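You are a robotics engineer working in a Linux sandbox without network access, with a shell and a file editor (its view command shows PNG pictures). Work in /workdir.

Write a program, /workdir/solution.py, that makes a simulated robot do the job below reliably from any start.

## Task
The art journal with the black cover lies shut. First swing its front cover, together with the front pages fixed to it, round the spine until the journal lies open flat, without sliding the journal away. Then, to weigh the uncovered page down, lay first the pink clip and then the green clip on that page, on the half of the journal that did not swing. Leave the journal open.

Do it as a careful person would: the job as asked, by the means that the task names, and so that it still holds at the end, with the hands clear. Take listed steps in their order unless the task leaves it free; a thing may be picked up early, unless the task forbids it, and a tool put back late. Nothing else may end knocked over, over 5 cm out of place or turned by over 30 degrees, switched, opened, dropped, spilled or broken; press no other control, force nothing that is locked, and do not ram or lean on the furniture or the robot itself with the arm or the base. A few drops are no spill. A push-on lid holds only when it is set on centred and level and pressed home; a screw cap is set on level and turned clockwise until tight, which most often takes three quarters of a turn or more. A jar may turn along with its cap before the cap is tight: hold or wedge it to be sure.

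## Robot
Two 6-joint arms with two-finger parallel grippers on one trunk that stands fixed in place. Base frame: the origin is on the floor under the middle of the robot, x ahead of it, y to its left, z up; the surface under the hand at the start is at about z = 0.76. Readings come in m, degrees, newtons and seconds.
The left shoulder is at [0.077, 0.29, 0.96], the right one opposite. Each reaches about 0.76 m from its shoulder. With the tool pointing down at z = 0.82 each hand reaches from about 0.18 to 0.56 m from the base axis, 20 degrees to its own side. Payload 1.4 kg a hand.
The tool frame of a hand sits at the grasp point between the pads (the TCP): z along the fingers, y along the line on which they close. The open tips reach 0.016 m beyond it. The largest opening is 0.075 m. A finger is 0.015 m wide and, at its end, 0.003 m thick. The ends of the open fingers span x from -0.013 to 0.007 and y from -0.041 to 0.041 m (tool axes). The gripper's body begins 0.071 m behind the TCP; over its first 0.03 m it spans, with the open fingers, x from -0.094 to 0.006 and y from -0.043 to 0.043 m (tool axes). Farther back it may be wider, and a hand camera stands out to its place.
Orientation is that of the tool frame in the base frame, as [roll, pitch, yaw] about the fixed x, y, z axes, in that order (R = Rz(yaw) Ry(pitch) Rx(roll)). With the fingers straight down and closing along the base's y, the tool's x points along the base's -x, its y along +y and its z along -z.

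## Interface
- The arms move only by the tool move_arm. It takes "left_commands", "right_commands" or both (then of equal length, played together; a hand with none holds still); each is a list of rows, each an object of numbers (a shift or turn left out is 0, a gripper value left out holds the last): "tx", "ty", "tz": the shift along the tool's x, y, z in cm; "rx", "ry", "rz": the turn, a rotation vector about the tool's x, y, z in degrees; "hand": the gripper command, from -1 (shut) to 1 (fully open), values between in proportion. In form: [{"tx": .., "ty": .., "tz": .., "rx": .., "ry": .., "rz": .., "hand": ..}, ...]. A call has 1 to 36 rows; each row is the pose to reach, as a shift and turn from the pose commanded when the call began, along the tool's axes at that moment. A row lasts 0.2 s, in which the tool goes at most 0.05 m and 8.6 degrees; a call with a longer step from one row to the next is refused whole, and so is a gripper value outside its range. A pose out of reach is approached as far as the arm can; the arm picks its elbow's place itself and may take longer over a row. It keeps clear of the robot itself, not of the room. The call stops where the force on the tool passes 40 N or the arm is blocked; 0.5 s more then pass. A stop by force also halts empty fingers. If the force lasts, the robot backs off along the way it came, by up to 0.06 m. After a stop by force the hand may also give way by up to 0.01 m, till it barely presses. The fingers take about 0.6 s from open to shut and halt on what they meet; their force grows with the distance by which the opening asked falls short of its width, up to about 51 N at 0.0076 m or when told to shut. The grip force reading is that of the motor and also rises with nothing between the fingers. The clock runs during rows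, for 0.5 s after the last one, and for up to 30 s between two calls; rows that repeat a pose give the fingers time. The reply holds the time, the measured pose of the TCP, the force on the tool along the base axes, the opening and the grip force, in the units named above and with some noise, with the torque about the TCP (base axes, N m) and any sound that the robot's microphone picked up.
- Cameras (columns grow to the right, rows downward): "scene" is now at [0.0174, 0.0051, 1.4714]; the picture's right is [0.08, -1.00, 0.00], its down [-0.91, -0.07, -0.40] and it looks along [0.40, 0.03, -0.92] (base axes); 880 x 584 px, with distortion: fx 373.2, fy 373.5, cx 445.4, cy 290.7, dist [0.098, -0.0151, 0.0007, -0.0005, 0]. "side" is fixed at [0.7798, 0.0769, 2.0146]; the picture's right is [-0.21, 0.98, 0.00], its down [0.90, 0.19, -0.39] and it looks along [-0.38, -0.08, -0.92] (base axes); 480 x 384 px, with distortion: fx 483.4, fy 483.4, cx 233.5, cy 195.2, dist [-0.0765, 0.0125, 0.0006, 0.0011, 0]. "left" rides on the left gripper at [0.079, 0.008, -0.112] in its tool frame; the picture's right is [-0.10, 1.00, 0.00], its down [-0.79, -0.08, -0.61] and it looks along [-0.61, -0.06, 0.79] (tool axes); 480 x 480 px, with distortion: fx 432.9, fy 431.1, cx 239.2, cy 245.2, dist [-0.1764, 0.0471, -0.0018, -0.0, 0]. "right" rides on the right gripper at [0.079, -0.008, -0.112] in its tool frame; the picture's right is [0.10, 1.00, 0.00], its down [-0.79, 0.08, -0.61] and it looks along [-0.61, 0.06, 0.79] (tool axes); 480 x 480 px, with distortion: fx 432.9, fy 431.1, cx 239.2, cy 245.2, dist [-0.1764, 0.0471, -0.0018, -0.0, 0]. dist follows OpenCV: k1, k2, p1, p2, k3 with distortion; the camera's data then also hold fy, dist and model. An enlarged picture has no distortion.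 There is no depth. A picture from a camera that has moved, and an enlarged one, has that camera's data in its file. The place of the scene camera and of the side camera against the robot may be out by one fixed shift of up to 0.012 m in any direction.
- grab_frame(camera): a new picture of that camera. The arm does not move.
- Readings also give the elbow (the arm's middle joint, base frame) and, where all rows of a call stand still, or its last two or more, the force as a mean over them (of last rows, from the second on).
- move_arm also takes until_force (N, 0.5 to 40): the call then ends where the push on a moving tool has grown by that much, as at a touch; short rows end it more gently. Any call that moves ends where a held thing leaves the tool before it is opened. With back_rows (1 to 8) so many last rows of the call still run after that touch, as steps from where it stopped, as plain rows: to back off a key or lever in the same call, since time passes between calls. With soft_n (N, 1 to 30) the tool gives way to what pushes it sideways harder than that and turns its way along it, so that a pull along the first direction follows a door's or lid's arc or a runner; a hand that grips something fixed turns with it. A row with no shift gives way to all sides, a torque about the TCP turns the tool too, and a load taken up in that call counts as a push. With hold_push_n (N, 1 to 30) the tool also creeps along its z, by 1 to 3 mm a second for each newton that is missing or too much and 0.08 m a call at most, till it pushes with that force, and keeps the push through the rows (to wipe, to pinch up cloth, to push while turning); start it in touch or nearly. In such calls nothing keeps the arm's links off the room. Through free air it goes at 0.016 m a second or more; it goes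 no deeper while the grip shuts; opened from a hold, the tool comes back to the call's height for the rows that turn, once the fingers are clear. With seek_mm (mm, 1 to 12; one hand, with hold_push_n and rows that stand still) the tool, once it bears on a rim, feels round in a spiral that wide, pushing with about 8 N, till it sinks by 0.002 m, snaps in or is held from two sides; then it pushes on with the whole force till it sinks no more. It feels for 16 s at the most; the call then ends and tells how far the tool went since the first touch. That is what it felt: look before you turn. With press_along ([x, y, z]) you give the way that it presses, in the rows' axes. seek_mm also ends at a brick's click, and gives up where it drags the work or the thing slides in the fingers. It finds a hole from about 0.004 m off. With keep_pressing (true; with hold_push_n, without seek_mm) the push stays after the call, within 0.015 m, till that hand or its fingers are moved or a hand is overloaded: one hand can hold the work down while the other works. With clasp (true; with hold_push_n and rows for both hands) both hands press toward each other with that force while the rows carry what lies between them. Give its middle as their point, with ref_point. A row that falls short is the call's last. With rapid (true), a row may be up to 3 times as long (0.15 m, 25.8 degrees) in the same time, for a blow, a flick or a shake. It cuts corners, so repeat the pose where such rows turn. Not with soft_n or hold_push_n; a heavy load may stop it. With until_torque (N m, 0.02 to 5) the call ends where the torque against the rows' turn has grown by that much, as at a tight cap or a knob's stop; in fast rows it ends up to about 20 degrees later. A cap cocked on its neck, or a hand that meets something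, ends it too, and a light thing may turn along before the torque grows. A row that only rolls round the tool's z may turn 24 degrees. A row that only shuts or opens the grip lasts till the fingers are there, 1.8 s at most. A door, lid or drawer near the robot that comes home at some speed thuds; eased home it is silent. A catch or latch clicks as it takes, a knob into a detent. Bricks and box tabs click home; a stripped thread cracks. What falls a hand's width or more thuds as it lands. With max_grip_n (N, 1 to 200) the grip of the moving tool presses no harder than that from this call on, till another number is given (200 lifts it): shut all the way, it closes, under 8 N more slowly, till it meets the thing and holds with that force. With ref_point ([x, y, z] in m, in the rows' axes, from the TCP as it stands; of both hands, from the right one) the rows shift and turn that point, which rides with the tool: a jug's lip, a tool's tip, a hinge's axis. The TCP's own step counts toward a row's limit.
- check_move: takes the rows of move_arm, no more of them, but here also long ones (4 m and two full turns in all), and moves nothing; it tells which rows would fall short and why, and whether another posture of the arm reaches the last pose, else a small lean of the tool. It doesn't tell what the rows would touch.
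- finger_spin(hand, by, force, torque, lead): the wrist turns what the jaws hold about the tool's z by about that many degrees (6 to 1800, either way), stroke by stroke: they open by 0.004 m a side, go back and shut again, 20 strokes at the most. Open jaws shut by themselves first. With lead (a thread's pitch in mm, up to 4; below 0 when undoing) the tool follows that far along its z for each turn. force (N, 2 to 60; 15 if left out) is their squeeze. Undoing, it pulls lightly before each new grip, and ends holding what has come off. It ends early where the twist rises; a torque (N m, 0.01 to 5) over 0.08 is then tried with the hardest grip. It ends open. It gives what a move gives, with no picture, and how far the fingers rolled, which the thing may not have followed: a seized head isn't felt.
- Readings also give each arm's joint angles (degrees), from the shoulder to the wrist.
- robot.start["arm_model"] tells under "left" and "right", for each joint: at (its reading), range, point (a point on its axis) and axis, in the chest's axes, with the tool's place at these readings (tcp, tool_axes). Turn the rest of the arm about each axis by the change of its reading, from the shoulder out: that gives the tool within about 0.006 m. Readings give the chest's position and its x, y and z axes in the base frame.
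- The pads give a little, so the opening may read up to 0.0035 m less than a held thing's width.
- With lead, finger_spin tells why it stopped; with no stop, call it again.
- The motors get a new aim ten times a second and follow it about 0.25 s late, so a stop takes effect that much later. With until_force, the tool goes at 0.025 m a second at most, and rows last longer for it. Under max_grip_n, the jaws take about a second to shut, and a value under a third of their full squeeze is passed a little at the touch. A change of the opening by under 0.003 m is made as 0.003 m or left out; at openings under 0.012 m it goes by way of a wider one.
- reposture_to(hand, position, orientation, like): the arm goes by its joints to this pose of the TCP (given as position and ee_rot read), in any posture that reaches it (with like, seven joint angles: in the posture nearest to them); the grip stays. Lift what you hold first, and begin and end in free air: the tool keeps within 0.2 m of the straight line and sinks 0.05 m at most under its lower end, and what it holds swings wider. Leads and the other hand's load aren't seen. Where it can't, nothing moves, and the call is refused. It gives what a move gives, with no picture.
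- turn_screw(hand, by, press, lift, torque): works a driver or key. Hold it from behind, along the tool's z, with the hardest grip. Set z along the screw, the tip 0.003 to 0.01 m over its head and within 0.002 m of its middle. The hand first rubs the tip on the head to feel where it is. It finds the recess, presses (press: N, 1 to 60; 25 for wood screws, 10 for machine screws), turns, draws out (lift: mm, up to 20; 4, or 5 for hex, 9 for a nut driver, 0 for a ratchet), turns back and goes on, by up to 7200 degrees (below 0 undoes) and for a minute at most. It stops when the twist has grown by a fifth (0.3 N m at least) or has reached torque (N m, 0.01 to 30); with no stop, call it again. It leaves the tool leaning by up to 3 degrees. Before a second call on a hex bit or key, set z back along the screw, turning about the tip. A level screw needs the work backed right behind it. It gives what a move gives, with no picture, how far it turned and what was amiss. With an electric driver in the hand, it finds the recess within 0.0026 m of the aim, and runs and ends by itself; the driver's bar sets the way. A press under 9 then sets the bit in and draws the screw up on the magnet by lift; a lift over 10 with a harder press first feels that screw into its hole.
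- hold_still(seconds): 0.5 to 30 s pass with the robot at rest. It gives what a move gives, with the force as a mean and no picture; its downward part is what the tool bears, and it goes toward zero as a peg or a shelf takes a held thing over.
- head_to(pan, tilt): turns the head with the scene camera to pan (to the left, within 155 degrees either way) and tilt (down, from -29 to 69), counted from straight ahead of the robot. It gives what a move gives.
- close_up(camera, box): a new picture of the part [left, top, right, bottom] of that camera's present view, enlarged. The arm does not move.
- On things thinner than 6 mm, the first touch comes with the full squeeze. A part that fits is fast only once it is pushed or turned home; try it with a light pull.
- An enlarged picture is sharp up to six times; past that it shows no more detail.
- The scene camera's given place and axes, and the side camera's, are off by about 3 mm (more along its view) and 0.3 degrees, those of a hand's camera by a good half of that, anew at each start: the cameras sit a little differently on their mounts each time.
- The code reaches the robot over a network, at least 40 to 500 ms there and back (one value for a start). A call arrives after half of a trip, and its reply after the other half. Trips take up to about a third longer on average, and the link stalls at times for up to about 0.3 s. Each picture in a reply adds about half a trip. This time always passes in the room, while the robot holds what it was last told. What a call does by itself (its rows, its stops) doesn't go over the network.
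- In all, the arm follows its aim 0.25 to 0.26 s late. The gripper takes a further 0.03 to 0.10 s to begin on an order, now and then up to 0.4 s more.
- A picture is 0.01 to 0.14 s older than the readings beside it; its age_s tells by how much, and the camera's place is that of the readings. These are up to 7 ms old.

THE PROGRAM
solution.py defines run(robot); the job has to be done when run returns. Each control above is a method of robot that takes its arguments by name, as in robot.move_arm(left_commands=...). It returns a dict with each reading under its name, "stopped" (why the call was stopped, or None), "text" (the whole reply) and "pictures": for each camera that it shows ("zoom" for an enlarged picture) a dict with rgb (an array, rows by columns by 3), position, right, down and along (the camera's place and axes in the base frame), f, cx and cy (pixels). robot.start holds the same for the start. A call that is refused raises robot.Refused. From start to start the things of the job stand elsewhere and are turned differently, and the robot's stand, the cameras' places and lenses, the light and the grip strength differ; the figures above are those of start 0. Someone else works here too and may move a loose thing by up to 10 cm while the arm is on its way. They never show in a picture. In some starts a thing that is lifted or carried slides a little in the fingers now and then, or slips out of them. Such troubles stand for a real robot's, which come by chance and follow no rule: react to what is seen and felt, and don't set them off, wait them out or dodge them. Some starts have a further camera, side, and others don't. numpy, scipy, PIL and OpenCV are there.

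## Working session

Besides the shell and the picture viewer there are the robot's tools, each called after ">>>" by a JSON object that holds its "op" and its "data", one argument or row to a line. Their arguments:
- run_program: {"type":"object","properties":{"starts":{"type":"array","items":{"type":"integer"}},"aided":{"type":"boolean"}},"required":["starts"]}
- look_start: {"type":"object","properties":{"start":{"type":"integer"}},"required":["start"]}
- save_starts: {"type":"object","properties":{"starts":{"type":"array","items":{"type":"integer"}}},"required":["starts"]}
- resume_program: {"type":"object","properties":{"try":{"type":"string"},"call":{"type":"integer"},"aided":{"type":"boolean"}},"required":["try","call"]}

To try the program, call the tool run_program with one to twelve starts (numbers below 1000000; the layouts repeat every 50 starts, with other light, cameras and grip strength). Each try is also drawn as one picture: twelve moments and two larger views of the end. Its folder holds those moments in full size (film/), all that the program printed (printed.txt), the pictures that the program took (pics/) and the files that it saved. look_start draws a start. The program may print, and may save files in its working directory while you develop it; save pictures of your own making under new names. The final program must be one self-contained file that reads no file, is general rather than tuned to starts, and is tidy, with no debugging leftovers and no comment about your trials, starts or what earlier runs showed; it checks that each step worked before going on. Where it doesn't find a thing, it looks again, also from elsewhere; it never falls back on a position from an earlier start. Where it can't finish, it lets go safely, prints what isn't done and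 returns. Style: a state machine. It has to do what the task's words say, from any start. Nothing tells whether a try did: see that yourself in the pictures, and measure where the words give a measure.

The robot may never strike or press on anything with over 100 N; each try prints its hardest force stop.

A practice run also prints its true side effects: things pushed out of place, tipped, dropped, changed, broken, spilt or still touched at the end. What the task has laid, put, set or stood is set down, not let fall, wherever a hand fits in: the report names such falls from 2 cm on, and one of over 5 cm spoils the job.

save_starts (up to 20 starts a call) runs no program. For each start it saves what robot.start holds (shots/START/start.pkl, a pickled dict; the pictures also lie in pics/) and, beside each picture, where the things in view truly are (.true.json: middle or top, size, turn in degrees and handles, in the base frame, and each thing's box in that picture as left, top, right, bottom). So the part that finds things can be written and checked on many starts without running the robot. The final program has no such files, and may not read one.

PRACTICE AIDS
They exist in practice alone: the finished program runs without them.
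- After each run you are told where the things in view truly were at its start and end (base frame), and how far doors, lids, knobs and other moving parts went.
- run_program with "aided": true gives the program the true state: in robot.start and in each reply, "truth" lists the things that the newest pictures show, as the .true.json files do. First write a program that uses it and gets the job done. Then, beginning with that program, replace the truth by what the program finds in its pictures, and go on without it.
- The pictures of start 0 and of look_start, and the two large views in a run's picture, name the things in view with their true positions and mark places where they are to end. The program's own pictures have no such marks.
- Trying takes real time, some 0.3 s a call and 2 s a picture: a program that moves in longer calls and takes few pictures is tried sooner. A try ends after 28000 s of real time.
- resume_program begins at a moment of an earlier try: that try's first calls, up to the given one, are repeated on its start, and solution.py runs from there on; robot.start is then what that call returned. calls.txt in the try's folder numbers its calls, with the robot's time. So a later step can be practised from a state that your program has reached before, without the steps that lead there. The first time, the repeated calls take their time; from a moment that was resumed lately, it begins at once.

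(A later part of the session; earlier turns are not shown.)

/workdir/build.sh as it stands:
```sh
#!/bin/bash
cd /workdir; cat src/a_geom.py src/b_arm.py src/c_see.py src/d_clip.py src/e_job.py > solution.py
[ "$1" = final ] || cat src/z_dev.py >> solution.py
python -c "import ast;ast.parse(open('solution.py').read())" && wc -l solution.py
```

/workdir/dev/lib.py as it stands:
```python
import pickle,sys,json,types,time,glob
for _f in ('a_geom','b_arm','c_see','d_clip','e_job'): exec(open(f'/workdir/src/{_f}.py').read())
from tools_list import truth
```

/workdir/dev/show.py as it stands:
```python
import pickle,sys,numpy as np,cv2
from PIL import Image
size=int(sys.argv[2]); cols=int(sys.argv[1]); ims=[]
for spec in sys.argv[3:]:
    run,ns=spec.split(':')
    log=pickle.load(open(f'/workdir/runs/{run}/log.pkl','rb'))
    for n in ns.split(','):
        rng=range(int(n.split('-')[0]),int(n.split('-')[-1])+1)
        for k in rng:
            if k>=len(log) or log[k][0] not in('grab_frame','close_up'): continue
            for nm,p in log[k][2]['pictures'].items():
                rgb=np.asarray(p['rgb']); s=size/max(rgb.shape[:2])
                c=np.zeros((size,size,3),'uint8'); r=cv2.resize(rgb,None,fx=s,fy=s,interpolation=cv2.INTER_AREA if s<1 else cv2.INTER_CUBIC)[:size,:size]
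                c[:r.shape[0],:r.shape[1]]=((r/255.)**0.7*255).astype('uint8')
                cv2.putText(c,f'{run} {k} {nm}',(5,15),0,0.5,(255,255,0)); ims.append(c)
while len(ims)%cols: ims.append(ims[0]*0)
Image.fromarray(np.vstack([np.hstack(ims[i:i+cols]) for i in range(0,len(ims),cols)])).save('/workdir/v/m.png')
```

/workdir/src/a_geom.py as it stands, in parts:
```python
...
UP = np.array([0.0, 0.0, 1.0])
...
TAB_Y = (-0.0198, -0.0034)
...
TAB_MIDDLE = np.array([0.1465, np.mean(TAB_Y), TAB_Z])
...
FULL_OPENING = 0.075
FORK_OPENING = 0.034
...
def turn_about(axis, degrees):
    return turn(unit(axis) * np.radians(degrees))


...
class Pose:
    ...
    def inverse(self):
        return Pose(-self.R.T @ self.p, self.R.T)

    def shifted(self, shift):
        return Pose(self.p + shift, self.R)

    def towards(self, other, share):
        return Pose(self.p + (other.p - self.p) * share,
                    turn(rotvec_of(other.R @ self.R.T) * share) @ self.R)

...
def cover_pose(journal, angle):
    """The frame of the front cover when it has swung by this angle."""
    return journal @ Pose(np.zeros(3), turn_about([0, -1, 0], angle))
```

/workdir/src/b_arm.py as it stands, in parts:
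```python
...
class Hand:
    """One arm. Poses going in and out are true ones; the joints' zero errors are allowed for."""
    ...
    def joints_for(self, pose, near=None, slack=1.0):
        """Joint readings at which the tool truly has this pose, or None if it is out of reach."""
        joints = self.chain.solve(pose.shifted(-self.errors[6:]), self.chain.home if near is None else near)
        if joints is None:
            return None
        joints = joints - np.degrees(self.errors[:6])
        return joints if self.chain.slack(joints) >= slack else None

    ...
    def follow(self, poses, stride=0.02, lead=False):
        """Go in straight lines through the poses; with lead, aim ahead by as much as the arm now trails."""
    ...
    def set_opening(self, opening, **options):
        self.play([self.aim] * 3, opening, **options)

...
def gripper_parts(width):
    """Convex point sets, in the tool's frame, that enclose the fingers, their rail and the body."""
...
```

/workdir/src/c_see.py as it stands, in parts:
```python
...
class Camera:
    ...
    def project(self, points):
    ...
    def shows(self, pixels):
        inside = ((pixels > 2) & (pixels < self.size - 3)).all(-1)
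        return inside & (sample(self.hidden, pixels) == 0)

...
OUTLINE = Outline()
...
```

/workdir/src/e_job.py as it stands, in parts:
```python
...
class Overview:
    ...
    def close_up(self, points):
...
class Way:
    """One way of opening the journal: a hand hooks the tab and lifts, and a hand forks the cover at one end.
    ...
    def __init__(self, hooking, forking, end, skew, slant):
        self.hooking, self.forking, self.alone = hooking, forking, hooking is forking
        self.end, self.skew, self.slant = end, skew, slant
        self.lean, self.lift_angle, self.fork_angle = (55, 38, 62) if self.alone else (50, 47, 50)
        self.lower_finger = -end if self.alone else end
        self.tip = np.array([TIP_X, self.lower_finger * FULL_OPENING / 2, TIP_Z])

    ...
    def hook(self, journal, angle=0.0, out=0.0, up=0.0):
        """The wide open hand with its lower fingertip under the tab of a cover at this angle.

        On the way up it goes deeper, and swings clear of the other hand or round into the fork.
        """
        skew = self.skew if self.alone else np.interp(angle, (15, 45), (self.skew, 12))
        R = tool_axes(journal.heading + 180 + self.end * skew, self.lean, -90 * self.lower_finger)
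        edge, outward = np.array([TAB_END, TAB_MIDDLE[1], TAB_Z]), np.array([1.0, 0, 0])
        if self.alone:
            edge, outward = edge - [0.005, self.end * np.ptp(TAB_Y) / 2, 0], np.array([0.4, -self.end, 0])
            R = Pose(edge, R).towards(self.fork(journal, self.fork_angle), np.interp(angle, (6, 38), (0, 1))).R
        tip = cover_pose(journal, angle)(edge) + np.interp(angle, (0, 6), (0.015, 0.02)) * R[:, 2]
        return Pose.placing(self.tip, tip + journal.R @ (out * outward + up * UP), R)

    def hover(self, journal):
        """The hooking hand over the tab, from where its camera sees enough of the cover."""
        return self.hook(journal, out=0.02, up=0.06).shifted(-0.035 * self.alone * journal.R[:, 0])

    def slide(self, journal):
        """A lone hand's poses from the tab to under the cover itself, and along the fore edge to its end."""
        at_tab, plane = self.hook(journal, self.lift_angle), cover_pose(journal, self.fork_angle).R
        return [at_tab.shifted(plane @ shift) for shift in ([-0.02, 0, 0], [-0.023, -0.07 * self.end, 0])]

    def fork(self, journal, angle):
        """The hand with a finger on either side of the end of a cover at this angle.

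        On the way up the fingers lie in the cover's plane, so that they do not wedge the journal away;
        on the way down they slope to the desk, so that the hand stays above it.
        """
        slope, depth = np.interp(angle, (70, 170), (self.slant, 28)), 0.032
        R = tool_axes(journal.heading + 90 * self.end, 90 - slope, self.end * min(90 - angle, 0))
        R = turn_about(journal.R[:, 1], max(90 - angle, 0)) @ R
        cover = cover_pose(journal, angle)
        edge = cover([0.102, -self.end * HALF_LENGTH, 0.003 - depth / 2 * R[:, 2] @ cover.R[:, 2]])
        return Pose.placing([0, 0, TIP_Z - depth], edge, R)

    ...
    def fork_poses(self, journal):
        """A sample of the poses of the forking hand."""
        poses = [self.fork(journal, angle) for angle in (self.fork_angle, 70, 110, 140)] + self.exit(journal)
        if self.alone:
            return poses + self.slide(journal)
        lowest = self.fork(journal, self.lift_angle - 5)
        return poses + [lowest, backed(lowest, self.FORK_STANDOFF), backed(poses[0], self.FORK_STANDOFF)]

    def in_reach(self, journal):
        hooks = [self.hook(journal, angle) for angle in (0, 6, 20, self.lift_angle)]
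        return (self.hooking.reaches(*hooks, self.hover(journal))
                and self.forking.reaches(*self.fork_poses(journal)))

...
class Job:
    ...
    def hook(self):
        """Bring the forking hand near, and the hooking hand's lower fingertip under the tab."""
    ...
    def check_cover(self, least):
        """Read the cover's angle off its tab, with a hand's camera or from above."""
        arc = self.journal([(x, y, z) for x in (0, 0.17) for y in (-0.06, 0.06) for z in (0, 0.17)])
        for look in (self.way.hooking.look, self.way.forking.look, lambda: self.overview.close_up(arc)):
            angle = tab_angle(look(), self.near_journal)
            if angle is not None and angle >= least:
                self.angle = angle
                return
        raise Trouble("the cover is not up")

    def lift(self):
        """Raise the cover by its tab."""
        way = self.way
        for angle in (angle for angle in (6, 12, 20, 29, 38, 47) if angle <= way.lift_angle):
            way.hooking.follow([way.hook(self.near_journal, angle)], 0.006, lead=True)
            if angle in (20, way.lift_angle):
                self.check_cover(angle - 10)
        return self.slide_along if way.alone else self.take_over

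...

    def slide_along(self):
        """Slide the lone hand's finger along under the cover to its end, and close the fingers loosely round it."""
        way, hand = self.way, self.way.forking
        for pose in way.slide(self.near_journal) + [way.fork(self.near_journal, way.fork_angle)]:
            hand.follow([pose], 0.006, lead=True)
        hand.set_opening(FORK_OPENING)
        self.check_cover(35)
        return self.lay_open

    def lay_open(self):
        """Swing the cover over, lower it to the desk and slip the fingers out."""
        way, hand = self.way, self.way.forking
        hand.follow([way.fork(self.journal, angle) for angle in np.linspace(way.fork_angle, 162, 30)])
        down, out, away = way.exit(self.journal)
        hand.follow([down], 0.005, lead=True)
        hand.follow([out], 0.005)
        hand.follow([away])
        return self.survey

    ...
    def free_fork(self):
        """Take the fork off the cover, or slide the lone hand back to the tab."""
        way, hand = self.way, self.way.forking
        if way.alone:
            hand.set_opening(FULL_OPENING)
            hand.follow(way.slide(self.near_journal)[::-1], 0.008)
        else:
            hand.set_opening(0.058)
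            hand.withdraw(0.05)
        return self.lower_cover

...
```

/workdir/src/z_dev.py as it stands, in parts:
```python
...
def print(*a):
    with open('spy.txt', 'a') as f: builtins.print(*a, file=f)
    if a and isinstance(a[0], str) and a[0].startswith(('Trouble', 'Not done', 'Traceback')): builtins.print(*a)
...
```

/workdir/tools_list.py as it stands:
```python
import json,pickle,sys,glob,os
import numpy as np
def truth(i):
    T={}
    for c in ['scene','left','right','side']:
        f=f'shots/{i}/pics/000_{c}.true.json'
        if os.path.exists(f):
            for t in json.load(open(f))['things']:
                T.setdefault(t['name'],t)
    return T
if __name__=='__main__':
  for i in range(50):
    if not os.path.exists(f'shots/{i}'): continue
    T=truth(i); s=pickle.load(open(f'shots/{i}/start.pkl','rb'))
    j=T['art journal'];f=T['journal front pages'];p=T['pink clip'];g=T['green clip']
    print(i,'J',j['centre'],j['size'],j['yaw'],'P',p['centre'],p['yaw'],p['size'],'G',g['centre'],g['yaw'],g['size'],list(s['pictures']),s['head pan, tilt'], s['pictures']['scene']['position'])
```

View /workdir/v/m.png

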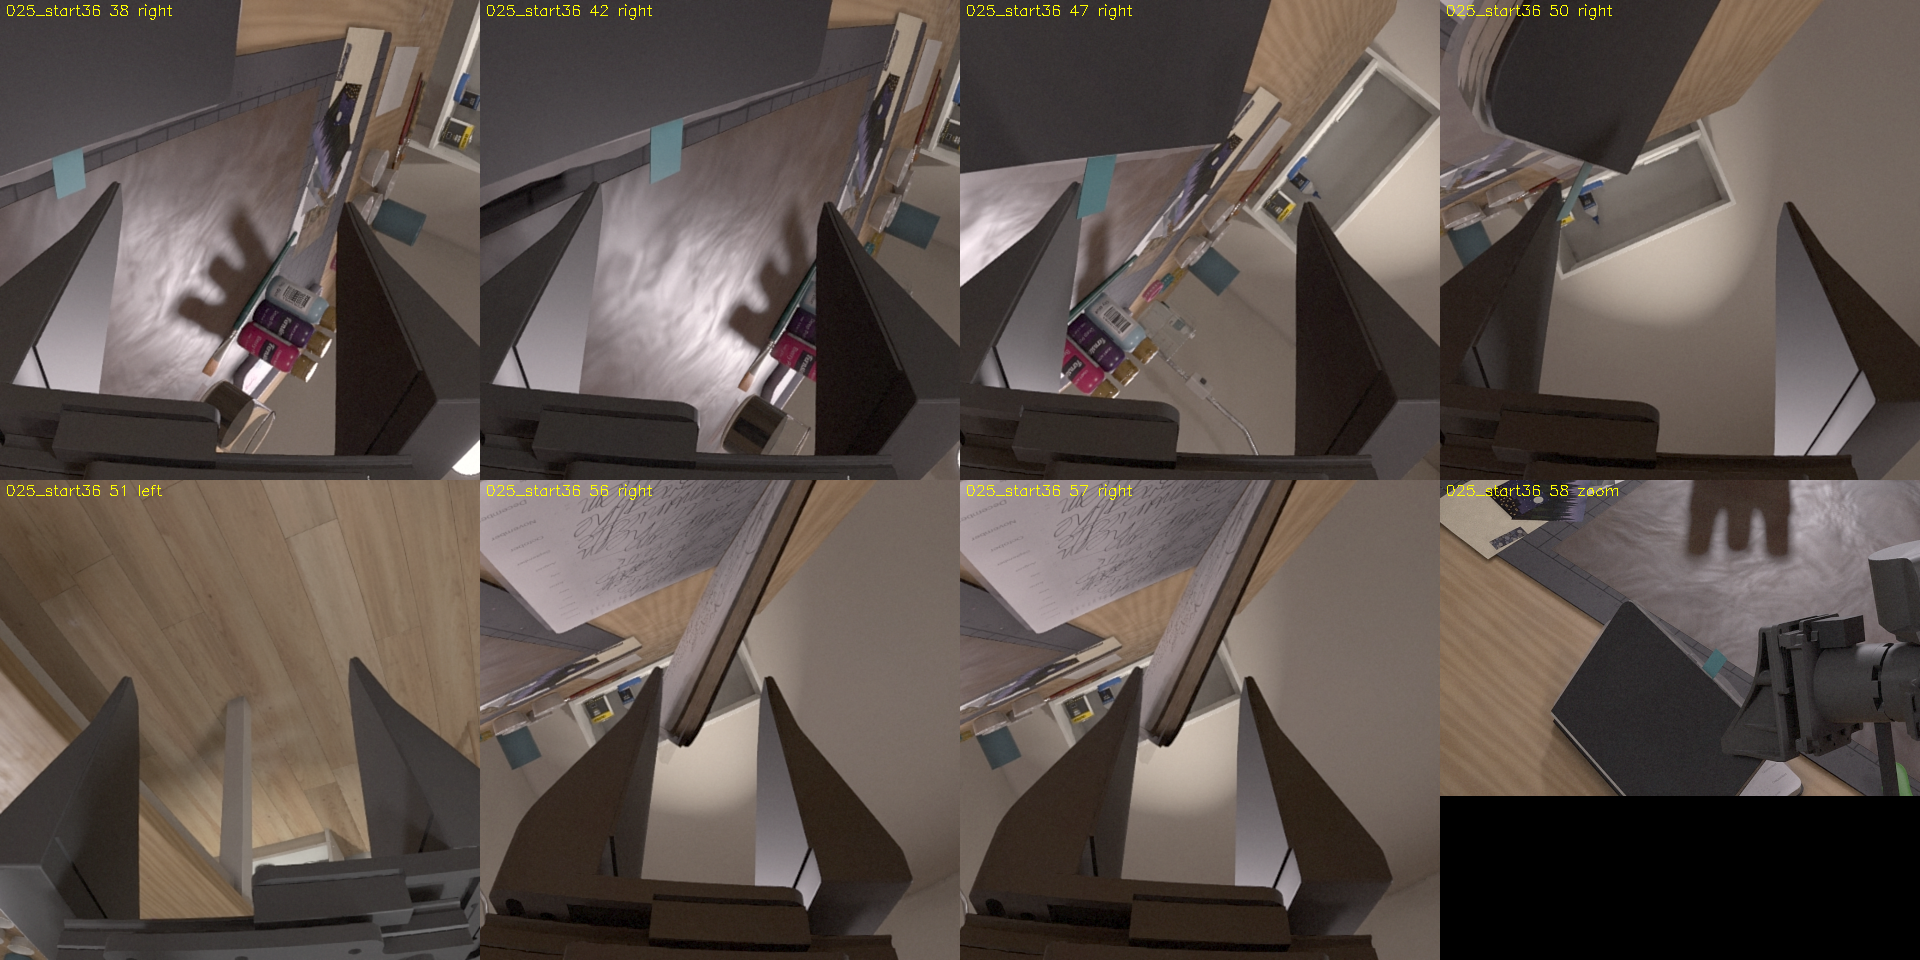

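```bash
cd /workdir && python dev/replay.py 025_start86 41 40; python dev/show.py 4 480 025_start36:80,145 025_start86:41,64
```

```text
41 NO [ 0 15  0  4  0  3  1] tab [665.6 -60.2 781.3] guess [665.6 -60.2 781.3] rot [0. 0. 0.]
41 NO [ 0 15  0  4  0  2  1] tab [665.6 -60.2 781.3] guess [665.6 -60.2 781.3] rot [0. 0. 0.]
41 NO [0 5 0 1 4 0 3] tab [716.8 -68.  862.5] guess [716.8 -68.  862.5] rot [0. 0. 0.]
41 NO [0 7 1 5 2 0 1] tab [716.8 -68.  862.5] guess [716.8 -68.  862.5] rot [0. 0. 0.]
Trouble in hook: the tab is not where it was
```

View /workdir/v/m.png

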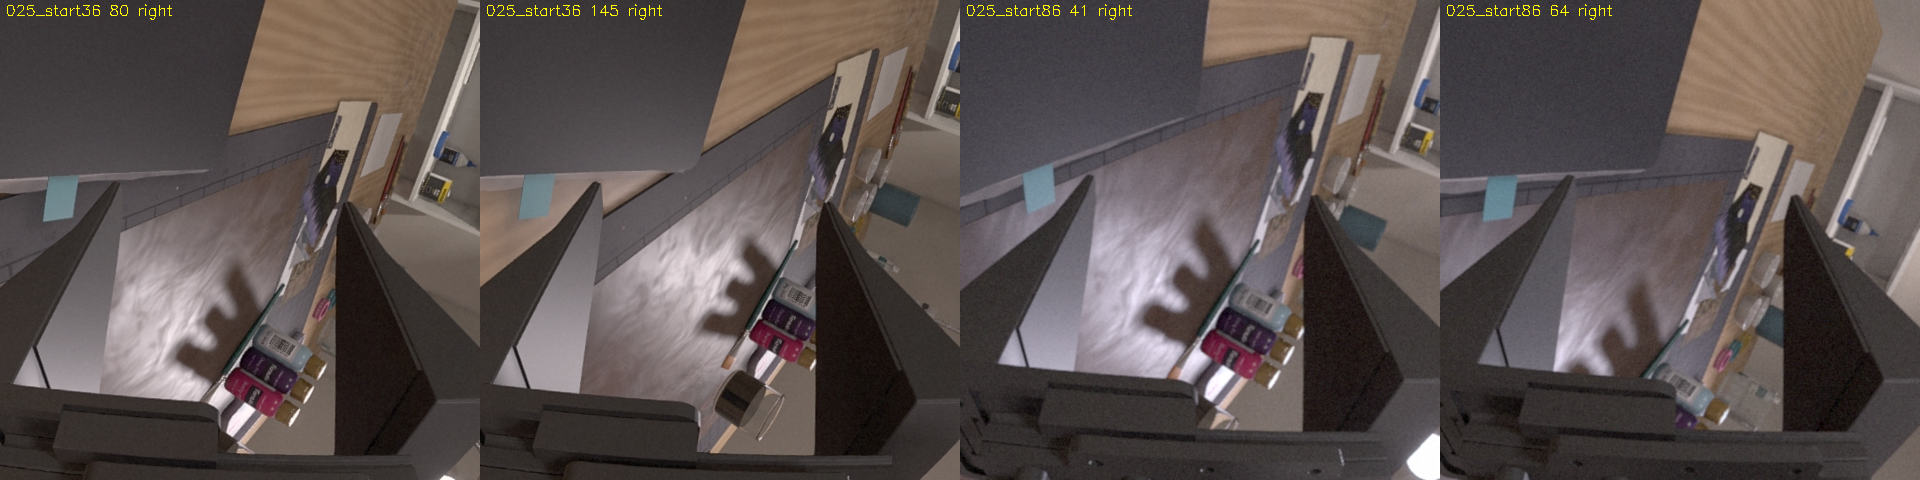

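```bash
cd /workdir && python - <<'E'
def sub(a,new):
    global s
    assert s.count(a)==1,(s.count(a),a); s=s.replace(a,new)
def rep(a,b,new):
    global s
    i=s.index(a); j=s.index(b,i); s=s[:i]+new+s[j:]
p='src/e_job.py'; s=open(p).read()
sub("self.lean, self.lift_angle, self.fork_angle = (55, 38, 62) if self.alone else (50, 47, 50)","self.lean, self.lift_angle, self.fork_angle = (55, 68, 90) if self.alone else (50, 47, 50)")
sub("""            R = Pose(edge, R).towards(self.fork(journal, self.fork_angle), np.interp(angle, (6, 38), (0, 1))).R
""","""            ahead = self.fork(journal, max(angle, 38) + self.fork_angle - self.lift_angle)
            R = Pose(edge, R).towards(ahead, np.interp(angle, (6, 38), (0, 1))).R
""")
sub("edge - [0.005, self.end * np.ptp(TAB_Y) / 2, 0]","edge - [0.006, self.end * np.ptp(TAB_Y) / 2, 0]")
rep("    def hover(self","    def fork(self",'''    def hover(self, journal):
        """The hooking hand over the tab, from where its camera sees enough of the cover."""
        if self.alone:
            return self.hook(journal, up=0.05).shifted(journal.R @ [-0.01, -0.05 * self.end, 0])
        return self.hook(journal, out=0.02, up=0.06)

    def slide(self, journal):
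        """A lone hand's poses astride the upright cover: at the tab, at the corner, and at the end."""
        fork, plane = self.fork(journal, self.fork_angle), cover_pose(journal, self.fork_angle).R
        return [fork.shifted(plane @ [high, self.end * along, 0]) for high, along in ((0.034, 0.075), (0.03, 0), (0, 0))]

''')
sub("for angle in (0, 6, 20, self.lift_angle)]","for angle in (0, 6, 20, 38, self.lift_angle)]")
sub("(self.fork_angle, 70, 110, 140)]","(self.fork_angle, 90, 115, 140)]")
sub("for angle in (6, 12, 20, 29, 38, 47) if","for angle in (6, 12, 20, 29, 38, 47, 57, 68) if")
rep("    def slide_along(self):","    def lay_open(self):",'''    def slide_along(self):
        """Close the lone hand's fingers loosely round the cover, and slide them to its end while it stands."""
        hand, (at_tab, *onward) = self.way.forking, self.way.slide(self.journal)
        hand.follow([at_tab], 0.005, lead=True)
        hand.set_opening(FORK_OPENING)
        hand.follow(onward, 0.01)
        self.check_cover(65)
        return self.lay_open

''')
sub("""            hand.set_opening(FULL_OPENING)
            hand.follow(way.slide(self.near_journal)[::-1], 0.008)
""","""            hand.follow(way.slide(self.journal)[1::-1], 0.01)
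            hand.set_opening(FULL_OPENING)
""")
sub("for look in (self.way.hooking.look, self.way.forking.look, lambda: self.overview.close_up(arc)):","for look in (self.way.hooking.look, self.way.forking.look, lambda: self.overview.close_up(arc)):")
open(p,'w').write(s)
E
cat > dev/t18.py <<'E'
exec(open('/workdir/dev/lib.py').read())
i=36
s=pickle.load(open(f'shots/{i}/start.pkl','rb')); T=truth(i); J=Pose(T['journal front pages']['pivot'],turn_about(UP,T['art journal']['yaw']))
R=Hand(types.SimpleNamespace(start=s),'right'); cam=Camera(s['pictures']['right'])
for skew in (-70,-87,-95):
  w=Way(R,R,1,skew,31)
  for sh in [(-0.027,-0.02,0.06),(0.008,-0.02,0.06),(-0.01,-0.05,0.05),(0,-0.05,0.05),(0,-0.07,0.06),(0.008,-0.02,0)]:
    p=w.hook(J).shifted(J.R@sh); cam.pose=p@R.mount; cam.hidden[:]=0
    for part in gripper_parts(0.075): cv2.fillConvexPoly(cam.hidden,cv2.convexHull(cam.project(p(part)).astype(np.int32)),1)
    sw=cam.shows(cam.project(J(OUTLINE.points)))&cam.shows(cam.project(J(OUTLINE.points+0.008*OUTLINE.outward)))
    print(skew,sh,cam.project(J(TAB_MIDDLE)).round(),np.bincount(OUTLINE.edge[sw],minlength=7),R.joints_for(p,slack=-9) is not None and R.joints_for(p,slack=-9).round())
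w=Way(R,R,1,-87,31)
for a in (0,6,12,20,29,38,47,57,68):
    p=w.hook(J,a); C=cover_pose(J,a).inverse()
    print(a,R.joints_for(p,slack=-9).round(),'tip',(C(p(w.tip))*1000).round(),'dir',(C.R@p.R[:,2]).round(2),'n',(C.R@p.R[:,1]).round(2))
for p in w.slide(J): print(R.joints_for(p).round(),(J.inverse()(p(w.tip))*1000).round())
print((J.inverse()(w.hook(J,68)(w.tip))*1000).round())
E
python dev/t18.py
```

```text
-70 (-0.027, -0.02, 0.06) [[ 68. 198.]] [ 0 10  0  8  0  2  0] [11. 67. 48. 25. 49. 53.]
-70 (0.008, -0.02, 0.06) [[ 82. 122.]] [ 0 15  0  5  6  5  5] [ 8. 80. 21. 40. 47. 50.]
-70 (-0.01, -0.05, 0.05) [[137. 168.]] [ 0 17  0  8  0  0  5] [ 8. 63. 57. 21. 47. 50.]
-70 (0, -0.05, 0.05) [[142. 148.]] [ 0 19  0  7  0  3  5] [ 7. 65. 53. 24. 47. 49.]
-70 (0, -0.07, 0.06) [[155. 143.]] [ 0 20  0  7  4  5  5] [ 6. 59. 61. 22. 46. 47.]
-70 (0.008, -0.02, 0) [[188. 167.]] [ 0 18  0  6  6  5  5] [ 8. 83. 29. 30. 47. 50.]
-87 (-0.027, -0.02, 0.06) [[ 81. 178.]] [ 0 14  0  4  0  3  1] [13. 55. 72.  3. 63. 69.]
-87 (0.008, -0.02, 0.06) [[ 76. 103.]] [ 0 15  0  0  6  5  5] [10. 60. 62.  9. 60. 66.]
-87 (-0.01, -0.05, 0.05) [[144. 133.]] [ 0 19  0  2  4  4  5] [10. 53. 79. -0. 60. 66.]
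-87 (0, -0.05, 0.05) [[145. 113.]] [ 0 18  0  1  6  5  5] [ 9. 54. 76.  1. 59. 66.]
-87 (0, -0.07, 0.06) [[159.  99.]] [ 0 20  0  1  6  5  5] [ 7. 50. 82.  0. 58. 65.]
-87 (0.008, -0.02, 0) [[186. 146.]] [ 0 16  0  1  6  5  5] [10. 67. 63.  1. 60. 66.]
-95 (-0.027, -0.02, 0.06) [[ 86. 168.]] [ 0 15  0  2  0  4  3] [14. 52. 79. -3. 70. 75.]
-95 (0.008, -0.02, 0.06) [[72. 95.]] [ 0 14  0  0  6  5  5] [11. 56. 70.  2. 67. 73.]
-95 (-0.01, -0.05, 0.05) [[145. 116.]] [ 0 19  0  0  6  5  5] [11. 50. 85. -7. 67. 73.]
-95 (0, -0.05, 0.05) [[143.  96.]] [ 0 18  0  0  6  5  5] [10. 51. 83. -5. 66. 72.]
-95 (0, -0.07, 0.06) [[158.  78.]] [ 0 20  0  0  6  5  5] [ 8. 47. 89. -6. 65. 71.]
-95 (0.008, -0.02, 0) [[182. 137.]] [ 0 15  0  0  6  5  5] [11. 63. 72. -6. 67. 73.]
0 [12. 70. 57.  4. 62. 68.] tip [150.  -8.  -5.] dir [-0.04  0.82 -0.57] n [-0.03  0.57  0.82]
6 [12. 69. 55.  6. 62. 68.] tip [149.  -3.  -8.] dir [-0.1   0.82 -0.57] n [0.06 0.57 0.82]
12 [13. 66. 58.  4. 60. 58.] tip [147.  -3.  -7.] dir [-0.18  0.84 -0.51] n [-0.05  0.51  0.86]
20 [14. 62. 62.  2. 58. 44.] tip [145.  -3.  -5.] dir [-0.28  0.86 -0.43] n [-0.18  0.39  0.9 ]
29 [15. 57. 67.  1. 55. 28.] tip [143.  -2.  -3.] dir [-0.39  0.87 -0.32] n [-0.29  0.21  0.93]
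38 [17. 52. 72.  1. 52. 11.] tip [141.  -3.  -0.] dir [-0.48  0.86 -0.19] n [-0.37 -0.    0.93]
47 [20. 47. 77.  0. 59.  5.] tip [141.  -3.  -0.] dir [-0.48  0.86 -0.19] n [-0.37  0.    0.93]
57 [25. 42. 83. -2. 68. -1.] tip [141.  -3.  -0.] dir [-0.47  0.86 -0.19] n [-0.37  0.    0.93]
68 [31. 38. 88. -5. 79. -7.] tip [141.  -3.  -0.] dir [-0.47  0.86 -0.19] n [-0.37  0.    0.93]
[33. 37. 92. -9. 80. -6.] [ 34.  -7. 117.]
[ 31.  24. 115. -18.  79.  -7.] [ 34. -82. 113.]
[ 31.  28. 117. -24.  79.  -7.] [ 34. -82.  83.]
[ 53.  -3. 131.]
```

```bash
cd /workdir && python - <<'E'
p='src/e_job.py'; s=open(p).read()
a="self.hook(journal, up=0.05).shifted(journal.R @ [-0.01, -0.05 * self.end, 0])"
assert a in s
s=s.replace(a,"self.hook(journal).shifted(journal.R @ [0.003, -0.07 * self.end, 0.06])")
open(p,'w').write(s)
E
./build.sh
```

```text
1318 solution.py
```

>>> {"op": "run_program", "data": {
  "starts": [36,86],
  "aided": true
}}

```text
start 36: the program ran to its end; ended at 154 s after 103 calls; force stops 0; side effects: none; picture: runs/026_start36/film.png
truly, at the start (base frame, m): journal front pages middle [0.606, 0.002, 0.777], turned to -0.0 degrees (shut 0.0, open 183.0); pink clip middle [0.342, -0.135, 0.768], turned 159.0 degrees; art journal middle [0.609, 0.003, 0.767], turned -46.0 degrees; green clip middle [0.411, 0.015, 0.768], turned -123.0 degrees; pink clip jaw middle [0.339, -0.134, 0.778], turned to -0.0 degrees (shut 0.0, open 34.0); green clip jaw middle [0.409, 0.012, 0.778], turned to -0.0 degrees (shut 0.0, open 34.0); pen cap middle [0.471, -0.28, 0.769], turned -175.0 degrees; ballpoint pen middle [0.539, -0.272, 0.768], turned -175.0 degrees; kraft art board middle [0.302, -0.45, 0.761], turned -42.0 degrees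; paint towel middle [0.51, -0.409, 0.774], its own corners [[0.541, -0.301, 0.766], [0.53, -0.304, 0.772], [0.519, -0.296, 0.776], [0.544, -0.306, 0.783]], 27% lying open; written journal page middle [0.606, 0.003, 0.773], turned to -0.0 degrees (shut 0.0, open 181.0); blank journal page middle [0.606, 0.003, 0.773], turned to -0.0 degrees (shut 0.0, open 181.0)
truly, at the end (base frame, m): journal front pages middle [0.512, 0.097, 0.766], turned to 180.6 degrees (shut 0.0, open 183.0); pink clip middle [0.59, -0.065, 0.783], turned -156.0 degrees; art journal middle [0.614, 0.006, 0.767], turned -43.0 degrees; green clip middle [0.55, -0.014, 0.781], turned -149.0 degrees; kraft art board middle [0.302, -0.45, 0.761], turned -42.0 degrees; wooden stamp middle [0.202, -0.583, 0.773], turned -138.0 degrees; paint towel middle [0.51, -0.409, 0.774], its own corners [[0.541, -0.301, 0.766], [0.53, -0.304, 0.772], [0.519, -0.296, 0.776], [0.544, -0.306, 0.783]], 27% lying open; wooden stamp middle [0.255, -0.636, 0.773], turned -131.0 degrees; pen cap middle [0.471, -0.28, 0.769], turned -175.0 degrees; wooden stamp middle [0.188, -0.668, 0.773], turned -129.0 degrees; heat tool switch middle [0.467, -0.662, 0.812], slid to 0.0 (shut 0.0, open 0.012); heat tool middle [0.442, -0.654, 0.784], turned 163.0 degrees; ballpoint pen middle [0.539, -0.272, 0.768], turned -175.0 degrees; wooden stamp middle [0.241, -0.721, 0.773], turned -143.0 degrees; blue clip jaw middle [0.349, -0.766, 0.778], turned to -0.0 degrees (shut 0.0, open 34.0); blue clip middle [0.347, -0.764, 0.768], turned -51.0 degrees
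truly, parts that move: journal front pages turns from 0 (shut) to 183 (open) degrees: -0 at the start, -0 to 180.6 on the way, 180.6 at the end; pink clip jaw turns from 0 (shut) to 34 (open) degrees: -0 at the start, -0 to -0 on the way, -0 at the end; green clip jaw turns from 0 (shut) to 34 (open) degrees: -0 at the start, -0 to -0 on the way, -0 at the end; written journal page turns from 0 (shut) to 181 (open) degrees: -0 at the start, -0 to -0 on the way, -0 at the end; blank journal page turns from 0 (shut) to 181 (open) degrees: -0 at the start, -0 to -0 on the way, -0 at the end; heat tool switch slides from 0 (shut) to 12 (open) mm: 0 at the start, 0 to 0 on the way, 0 at the end; blue clip jaw turns from 0 (shut) to 34 (open) degrees: -0 at the start, -0 to -0 on the way, -0 at the end; stamp case lid turns from 0 (shut) to 175 (open) degrees: -0 at the start, -0 to -0 on the way, -0 at the end

start 86: the program ran to its end; ended at 172 s after 103 calls; force stops 0; side effects: none; picture: runs/026_start86/film.png
truly, at the start (base frame, m): journal front pages middle [0.606, 0.002, 0.777], turned to -0.0 degrees (shut 0.0, open 183.0); pink clip middle [0.342, -0.135, 0.768], turned 158.0 degrees; art journal middle [0.609, 0.003, 0.767], turned -46.0 degrees; green clip middle [0.411, 0.015, 0.768], turned -123.0 degrees; pink clip jaw middle [0.339, -0.134, 0.778], turned to -0.0 degrees (shut 0.0, open 34.0); green clip jaw middle [0.409, 0.012, 0.778], turned to -0.0 degrees (shut 0.0, open 34.0); pen cap middle [0.471, -0.28, 0.769], turned -175.0 degrees; ballpoint pen middle [0.539, -0.272, 0.768], turned -175.0 degrees; written journal page middle [0.606, 0.003, 0.773], turned to -0.0 degrees (shut 0.0, open 181.0); blank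 journal page middle [0.606, 0.003, 0.773], turned to -0.0 degrees (shut 0.0, open 181.0); kraft art board middle [0.302, -0.45, 0.761], turned -42.0 degrees
truly, at the end (base frame, m): journal front pages middle [0.511, 0.099, 0.766], turned to 180.6 degrees (shut 0.0, open 183.0); pink clip middle [0.585, -0.057, 0.782], turned -156.0 degrees; art journal middle [0.609, 0.005, 0.767], turned -45.0 degrees; green clip middle [0.548, -0.007, 0.781], turned -150.0 degrees; kraft art board middle [0.302, -0.45, 0.761], turned -42.0 degrees; wooden stamp middle [0.202, -0.583, 0.773], turned -138.0 degrees; paint towel middle [0.51, -0.41, 0.774], its own corners [[0.541, -0.301, 0.766], [0.53, -0.304, 0.772], [0.519, -0.296, 0.776], [0.544, -0.307, 0.783]], 27% lying open; pen cap middle [0.471, -0.28, 0.769], turned -175.0 degrees; wooden stamp middle [0.255, -0.636, 0.773], turned -131.0 degrees; ballpoint pen middle [0.539, -0.272, 0.768], turned -175.0 degrees; heat tool middle [0.441, -0.654, 0.784], turned 163.0 degrees; blue clip jaw middle [0.348, -0.766, 0.778], turned to -0.0 degrees (shut 0.0, open 34.0); blue clip middle [0.346, -0.764, 0.768], turned -51.0 degrees
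truly, parts that move: journal front pages turns from 0 (shut) to 183 (open) degrees: -0 at the start, -0 to 180.6 on the way, 180.6 at the end; pink clip jaw turns from 0 (shut) to 34 (open) degrees: -0 at the start, -0 to -0 on the way, -0 at the end; green clip jaw turns from 0 (shut) to 34 (open) degrees: -0 at the start, -0 to -0 on the way, -0 at the end; written journal page turns from 0 (shut) to 181 (open) degrees: -0 at the start, -0 to -0 on the way, -0 at the end; blank journal page turns from 0 (shut) to 181 (open) degrees: -0 at the start, -0 to -0 on the way, -0 at the end; stamp case lid turns from 0 (shut) to 175 (open) degrees: -0 at the start, -0 to -0 on the way, -0 at the end; pink paint flip lid turns from 0 (shut) to 150 (open) degrees: -0 at the start, -0 to -0 on the way, -0 at the end; blue clip jaw turns from 0 (shut) to 34 (open) degrees: -0 at the start, -0 to -0 on the way, -0 at the end
```

```bash
cd /workdir && head -90 runs/026_start36/spy.txt | tail -n +18; head -80 runs/026_start86/spy.txt | tail -n +18
```

```text
  # 35 green ([0.505, -0.184, 0.771], -165.0, 0)
[36 t53] plan_opening
  way (True, 1, -70, 31) green
[36 t53] hook
  sight 38 [-2.5 -5.7 -0.7] [-0.   0.5  0.3] [ 7. 55. 66. 17. 47. 46.] [-0.6  0.7 -0.1  3.9 -0.9  1.4]
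  sight 39 [-1.4 -2.7 -0.7] [-0.1  0.3  0.3] [ 7. 55. 66. 17. 47. 46.] [-0.5  0.6 -0.8  4.6 -0.7  1.5]
  sight 42 [-1.3 -0.3 -1.8] [0.2 0.2 0.4] [ 9. 73. 46. 18. 48. 48.] [-0.5  0.6 -0.8  4.6 -0.7  1.5]
  tip [147.1  -7.   -7.9] tabshift [-1.3 -0.3 -1.8] None
[46 t65] lift
  # 47 journal (3.6, [0.559, 0.051, 0.772])
  # 48 TEXT heard: thud
  # 48 journal (10.2, [0.561, 0.05, 0.772])
  # 49 journal (20.3, [0.562, 0.049, 0.772])
  # 51 journal (27.2, [0.562, 0.05, 0.772])
  # 52 journal (39.4, [0.562, 0.05, 0.772])
  # 53 journal (47.4, [0.562, 0.05, 0.772])
  # 54 journal (57.8, [0.562, 0.05, 0.772])
  # 55 journal (68.4, [0.562, 0.05, 0.772])
  tip [ 53.   -1.5 130.5] tabshift [-1.3 -0.3 -1.8] 68
[57 t78] slide_along
  # 58 journal (72.4, [0.562, 0.05, 0.772])
  # 59 journal (82.0, [0.562, 0.051, 0.772])
  # 60 journal (98.0, [0.561, 0.051, 0.772])
  tip [ 34.6 -82.   85.2] tabshift [-1.3 -0.3 -1.8] 97
[63 t85] lay_open
  # 64 journal (168.1, [0.562, 0.051, 0.772])
  # 65 journal (171.8, [0.562, 0.051, 0.772])
  # 66 journal (180.6, [0.562, 0.051, 0.772])
[67 t98] survey
[69 t104] plan_move
  move pink 24 [ 98.5 -58.    0. ]
[69 t104] pick
  width 0.017 tip in clip [ 1.3 -1.9  4.1] side False err [14.4  7.9]
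[77 t115] carry
  release: width 0.017 tip z 7.8
  # 82 pink ([0.59, -0.065, 0.784], -156.0, 2)
[84 t125] survey
[86 t129] plan_move
  move green 21 [ 34. -46.   0.]
[86 t129] pick
  width 0.017 tip in clip [-1.9 -0.2  4.1] side False err [14.8 13.6]
[94 t140] carry
  release: width 0.017 tip z 11.5
  # 99 green ([0.551, -0.015, 0.791], -150.0, 0)
[101 t150] survey
  # 103 green ([0.55, -0.014, 0.781], -149.0, 2)
The journal is open, both clips are on it.
[38 t63] plan_opening
  way (True, 1, -87, 31) green
[38 t63] hook
  sight 40 [ 0.1 -3.6  5. ] [ 0.2 -0.4  0.2] [ 9. 47. 86. -4. 60. 63.] [-1.2  0.5 -0.6  4.3 -1.1  1. ]
  sight 41 [ 0.5 -0.6  2.3] [ 0.  -0.2  0.2] [ 9. 47. 86. -4. 60. 63.] [-0.8  0.6 -1.2  4.8 -0.8  1.4]
  sight 44 [-0.3  0.4  1.2] [0.1 0.3 0.2] [11. 62. 70. -5. 61. 65.] [-0.8  0.6 -1.2  4.8 -0.8  1.4]
  tip [149.4  -7.9  -7. ] tabshift [-0.3  0.4  1.2] None
[46 t75] lift
  # 48 journal (8.0, [0.559, 0.051, 0.772])
  # 49 journal (19.8, [0.559, 0.051, 0.772])
  # 51 journal (28.9, [0.559, 0.051, 0.772])
  # 52 journal (37.8, [0.559, 0.051, 0.772])
  # 53 journal (47.2, [0.559, 0.051, 0.772])
  # 54 journal (57.2, [0.559, 0.051, 0.772])
  # 55 journal (68.6, [0.559, 0.051, 0.772])
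  tip [ 50.8  -3.5 131. ] tabshift [-0.3  0.4  1.2] 70
[57 t88] slide_along
  # 58 journal (74.8, [0.559, 0.051, 0.772])
  # 59 journal (84.1, [0.559, 0.051, 0.772])
  # 60 journal (86.2, [0.559, 0.051, 0.772])
  tip [ 32.6 -82.4  80.1] tabshift [-0.3  0.4  1.2] 87
[63 t97] lay_open
  # 64 journal (168.7, [0.559, 0.051, 0.772])
  # 65 journal (172.7, [0.559, 0.052, 0.772])
  # 66 journal (180.6, [0.559, 0.052, 0.772])
[67 t111] survey
[69 t117] plan_move
  move pink 24 [ 98.5 -58.    0. ]
[69 t117] pick
  width 0.0172 tip in clip [-1.3 -2.7  4. ] side False err [16.1 -1.5]
[77 t128] carry
  release: width 0.0172 tip z 5.9
  # 82 pink ([0.585, -0.057, 0.783], -156.0, 2)
[84 t141] survey
[86 t144] plan_move
  move green 21 [ 34. -46.   0.]
[86 t144] pick
  width 0.017 tip in clip [-1.6  1.2  5.8] side False err [16.3  3.1]
[94 t156] carry
  release: width 0.017 tip z 12.0
  # 99 green ([0.548, -0.006, 0.789], -150.0, 3)
[101 t168] survey
  # 103 green ([0.548, -0.007, 0.781], -150.0, 1)
The journal is open, both clips are on it.
```

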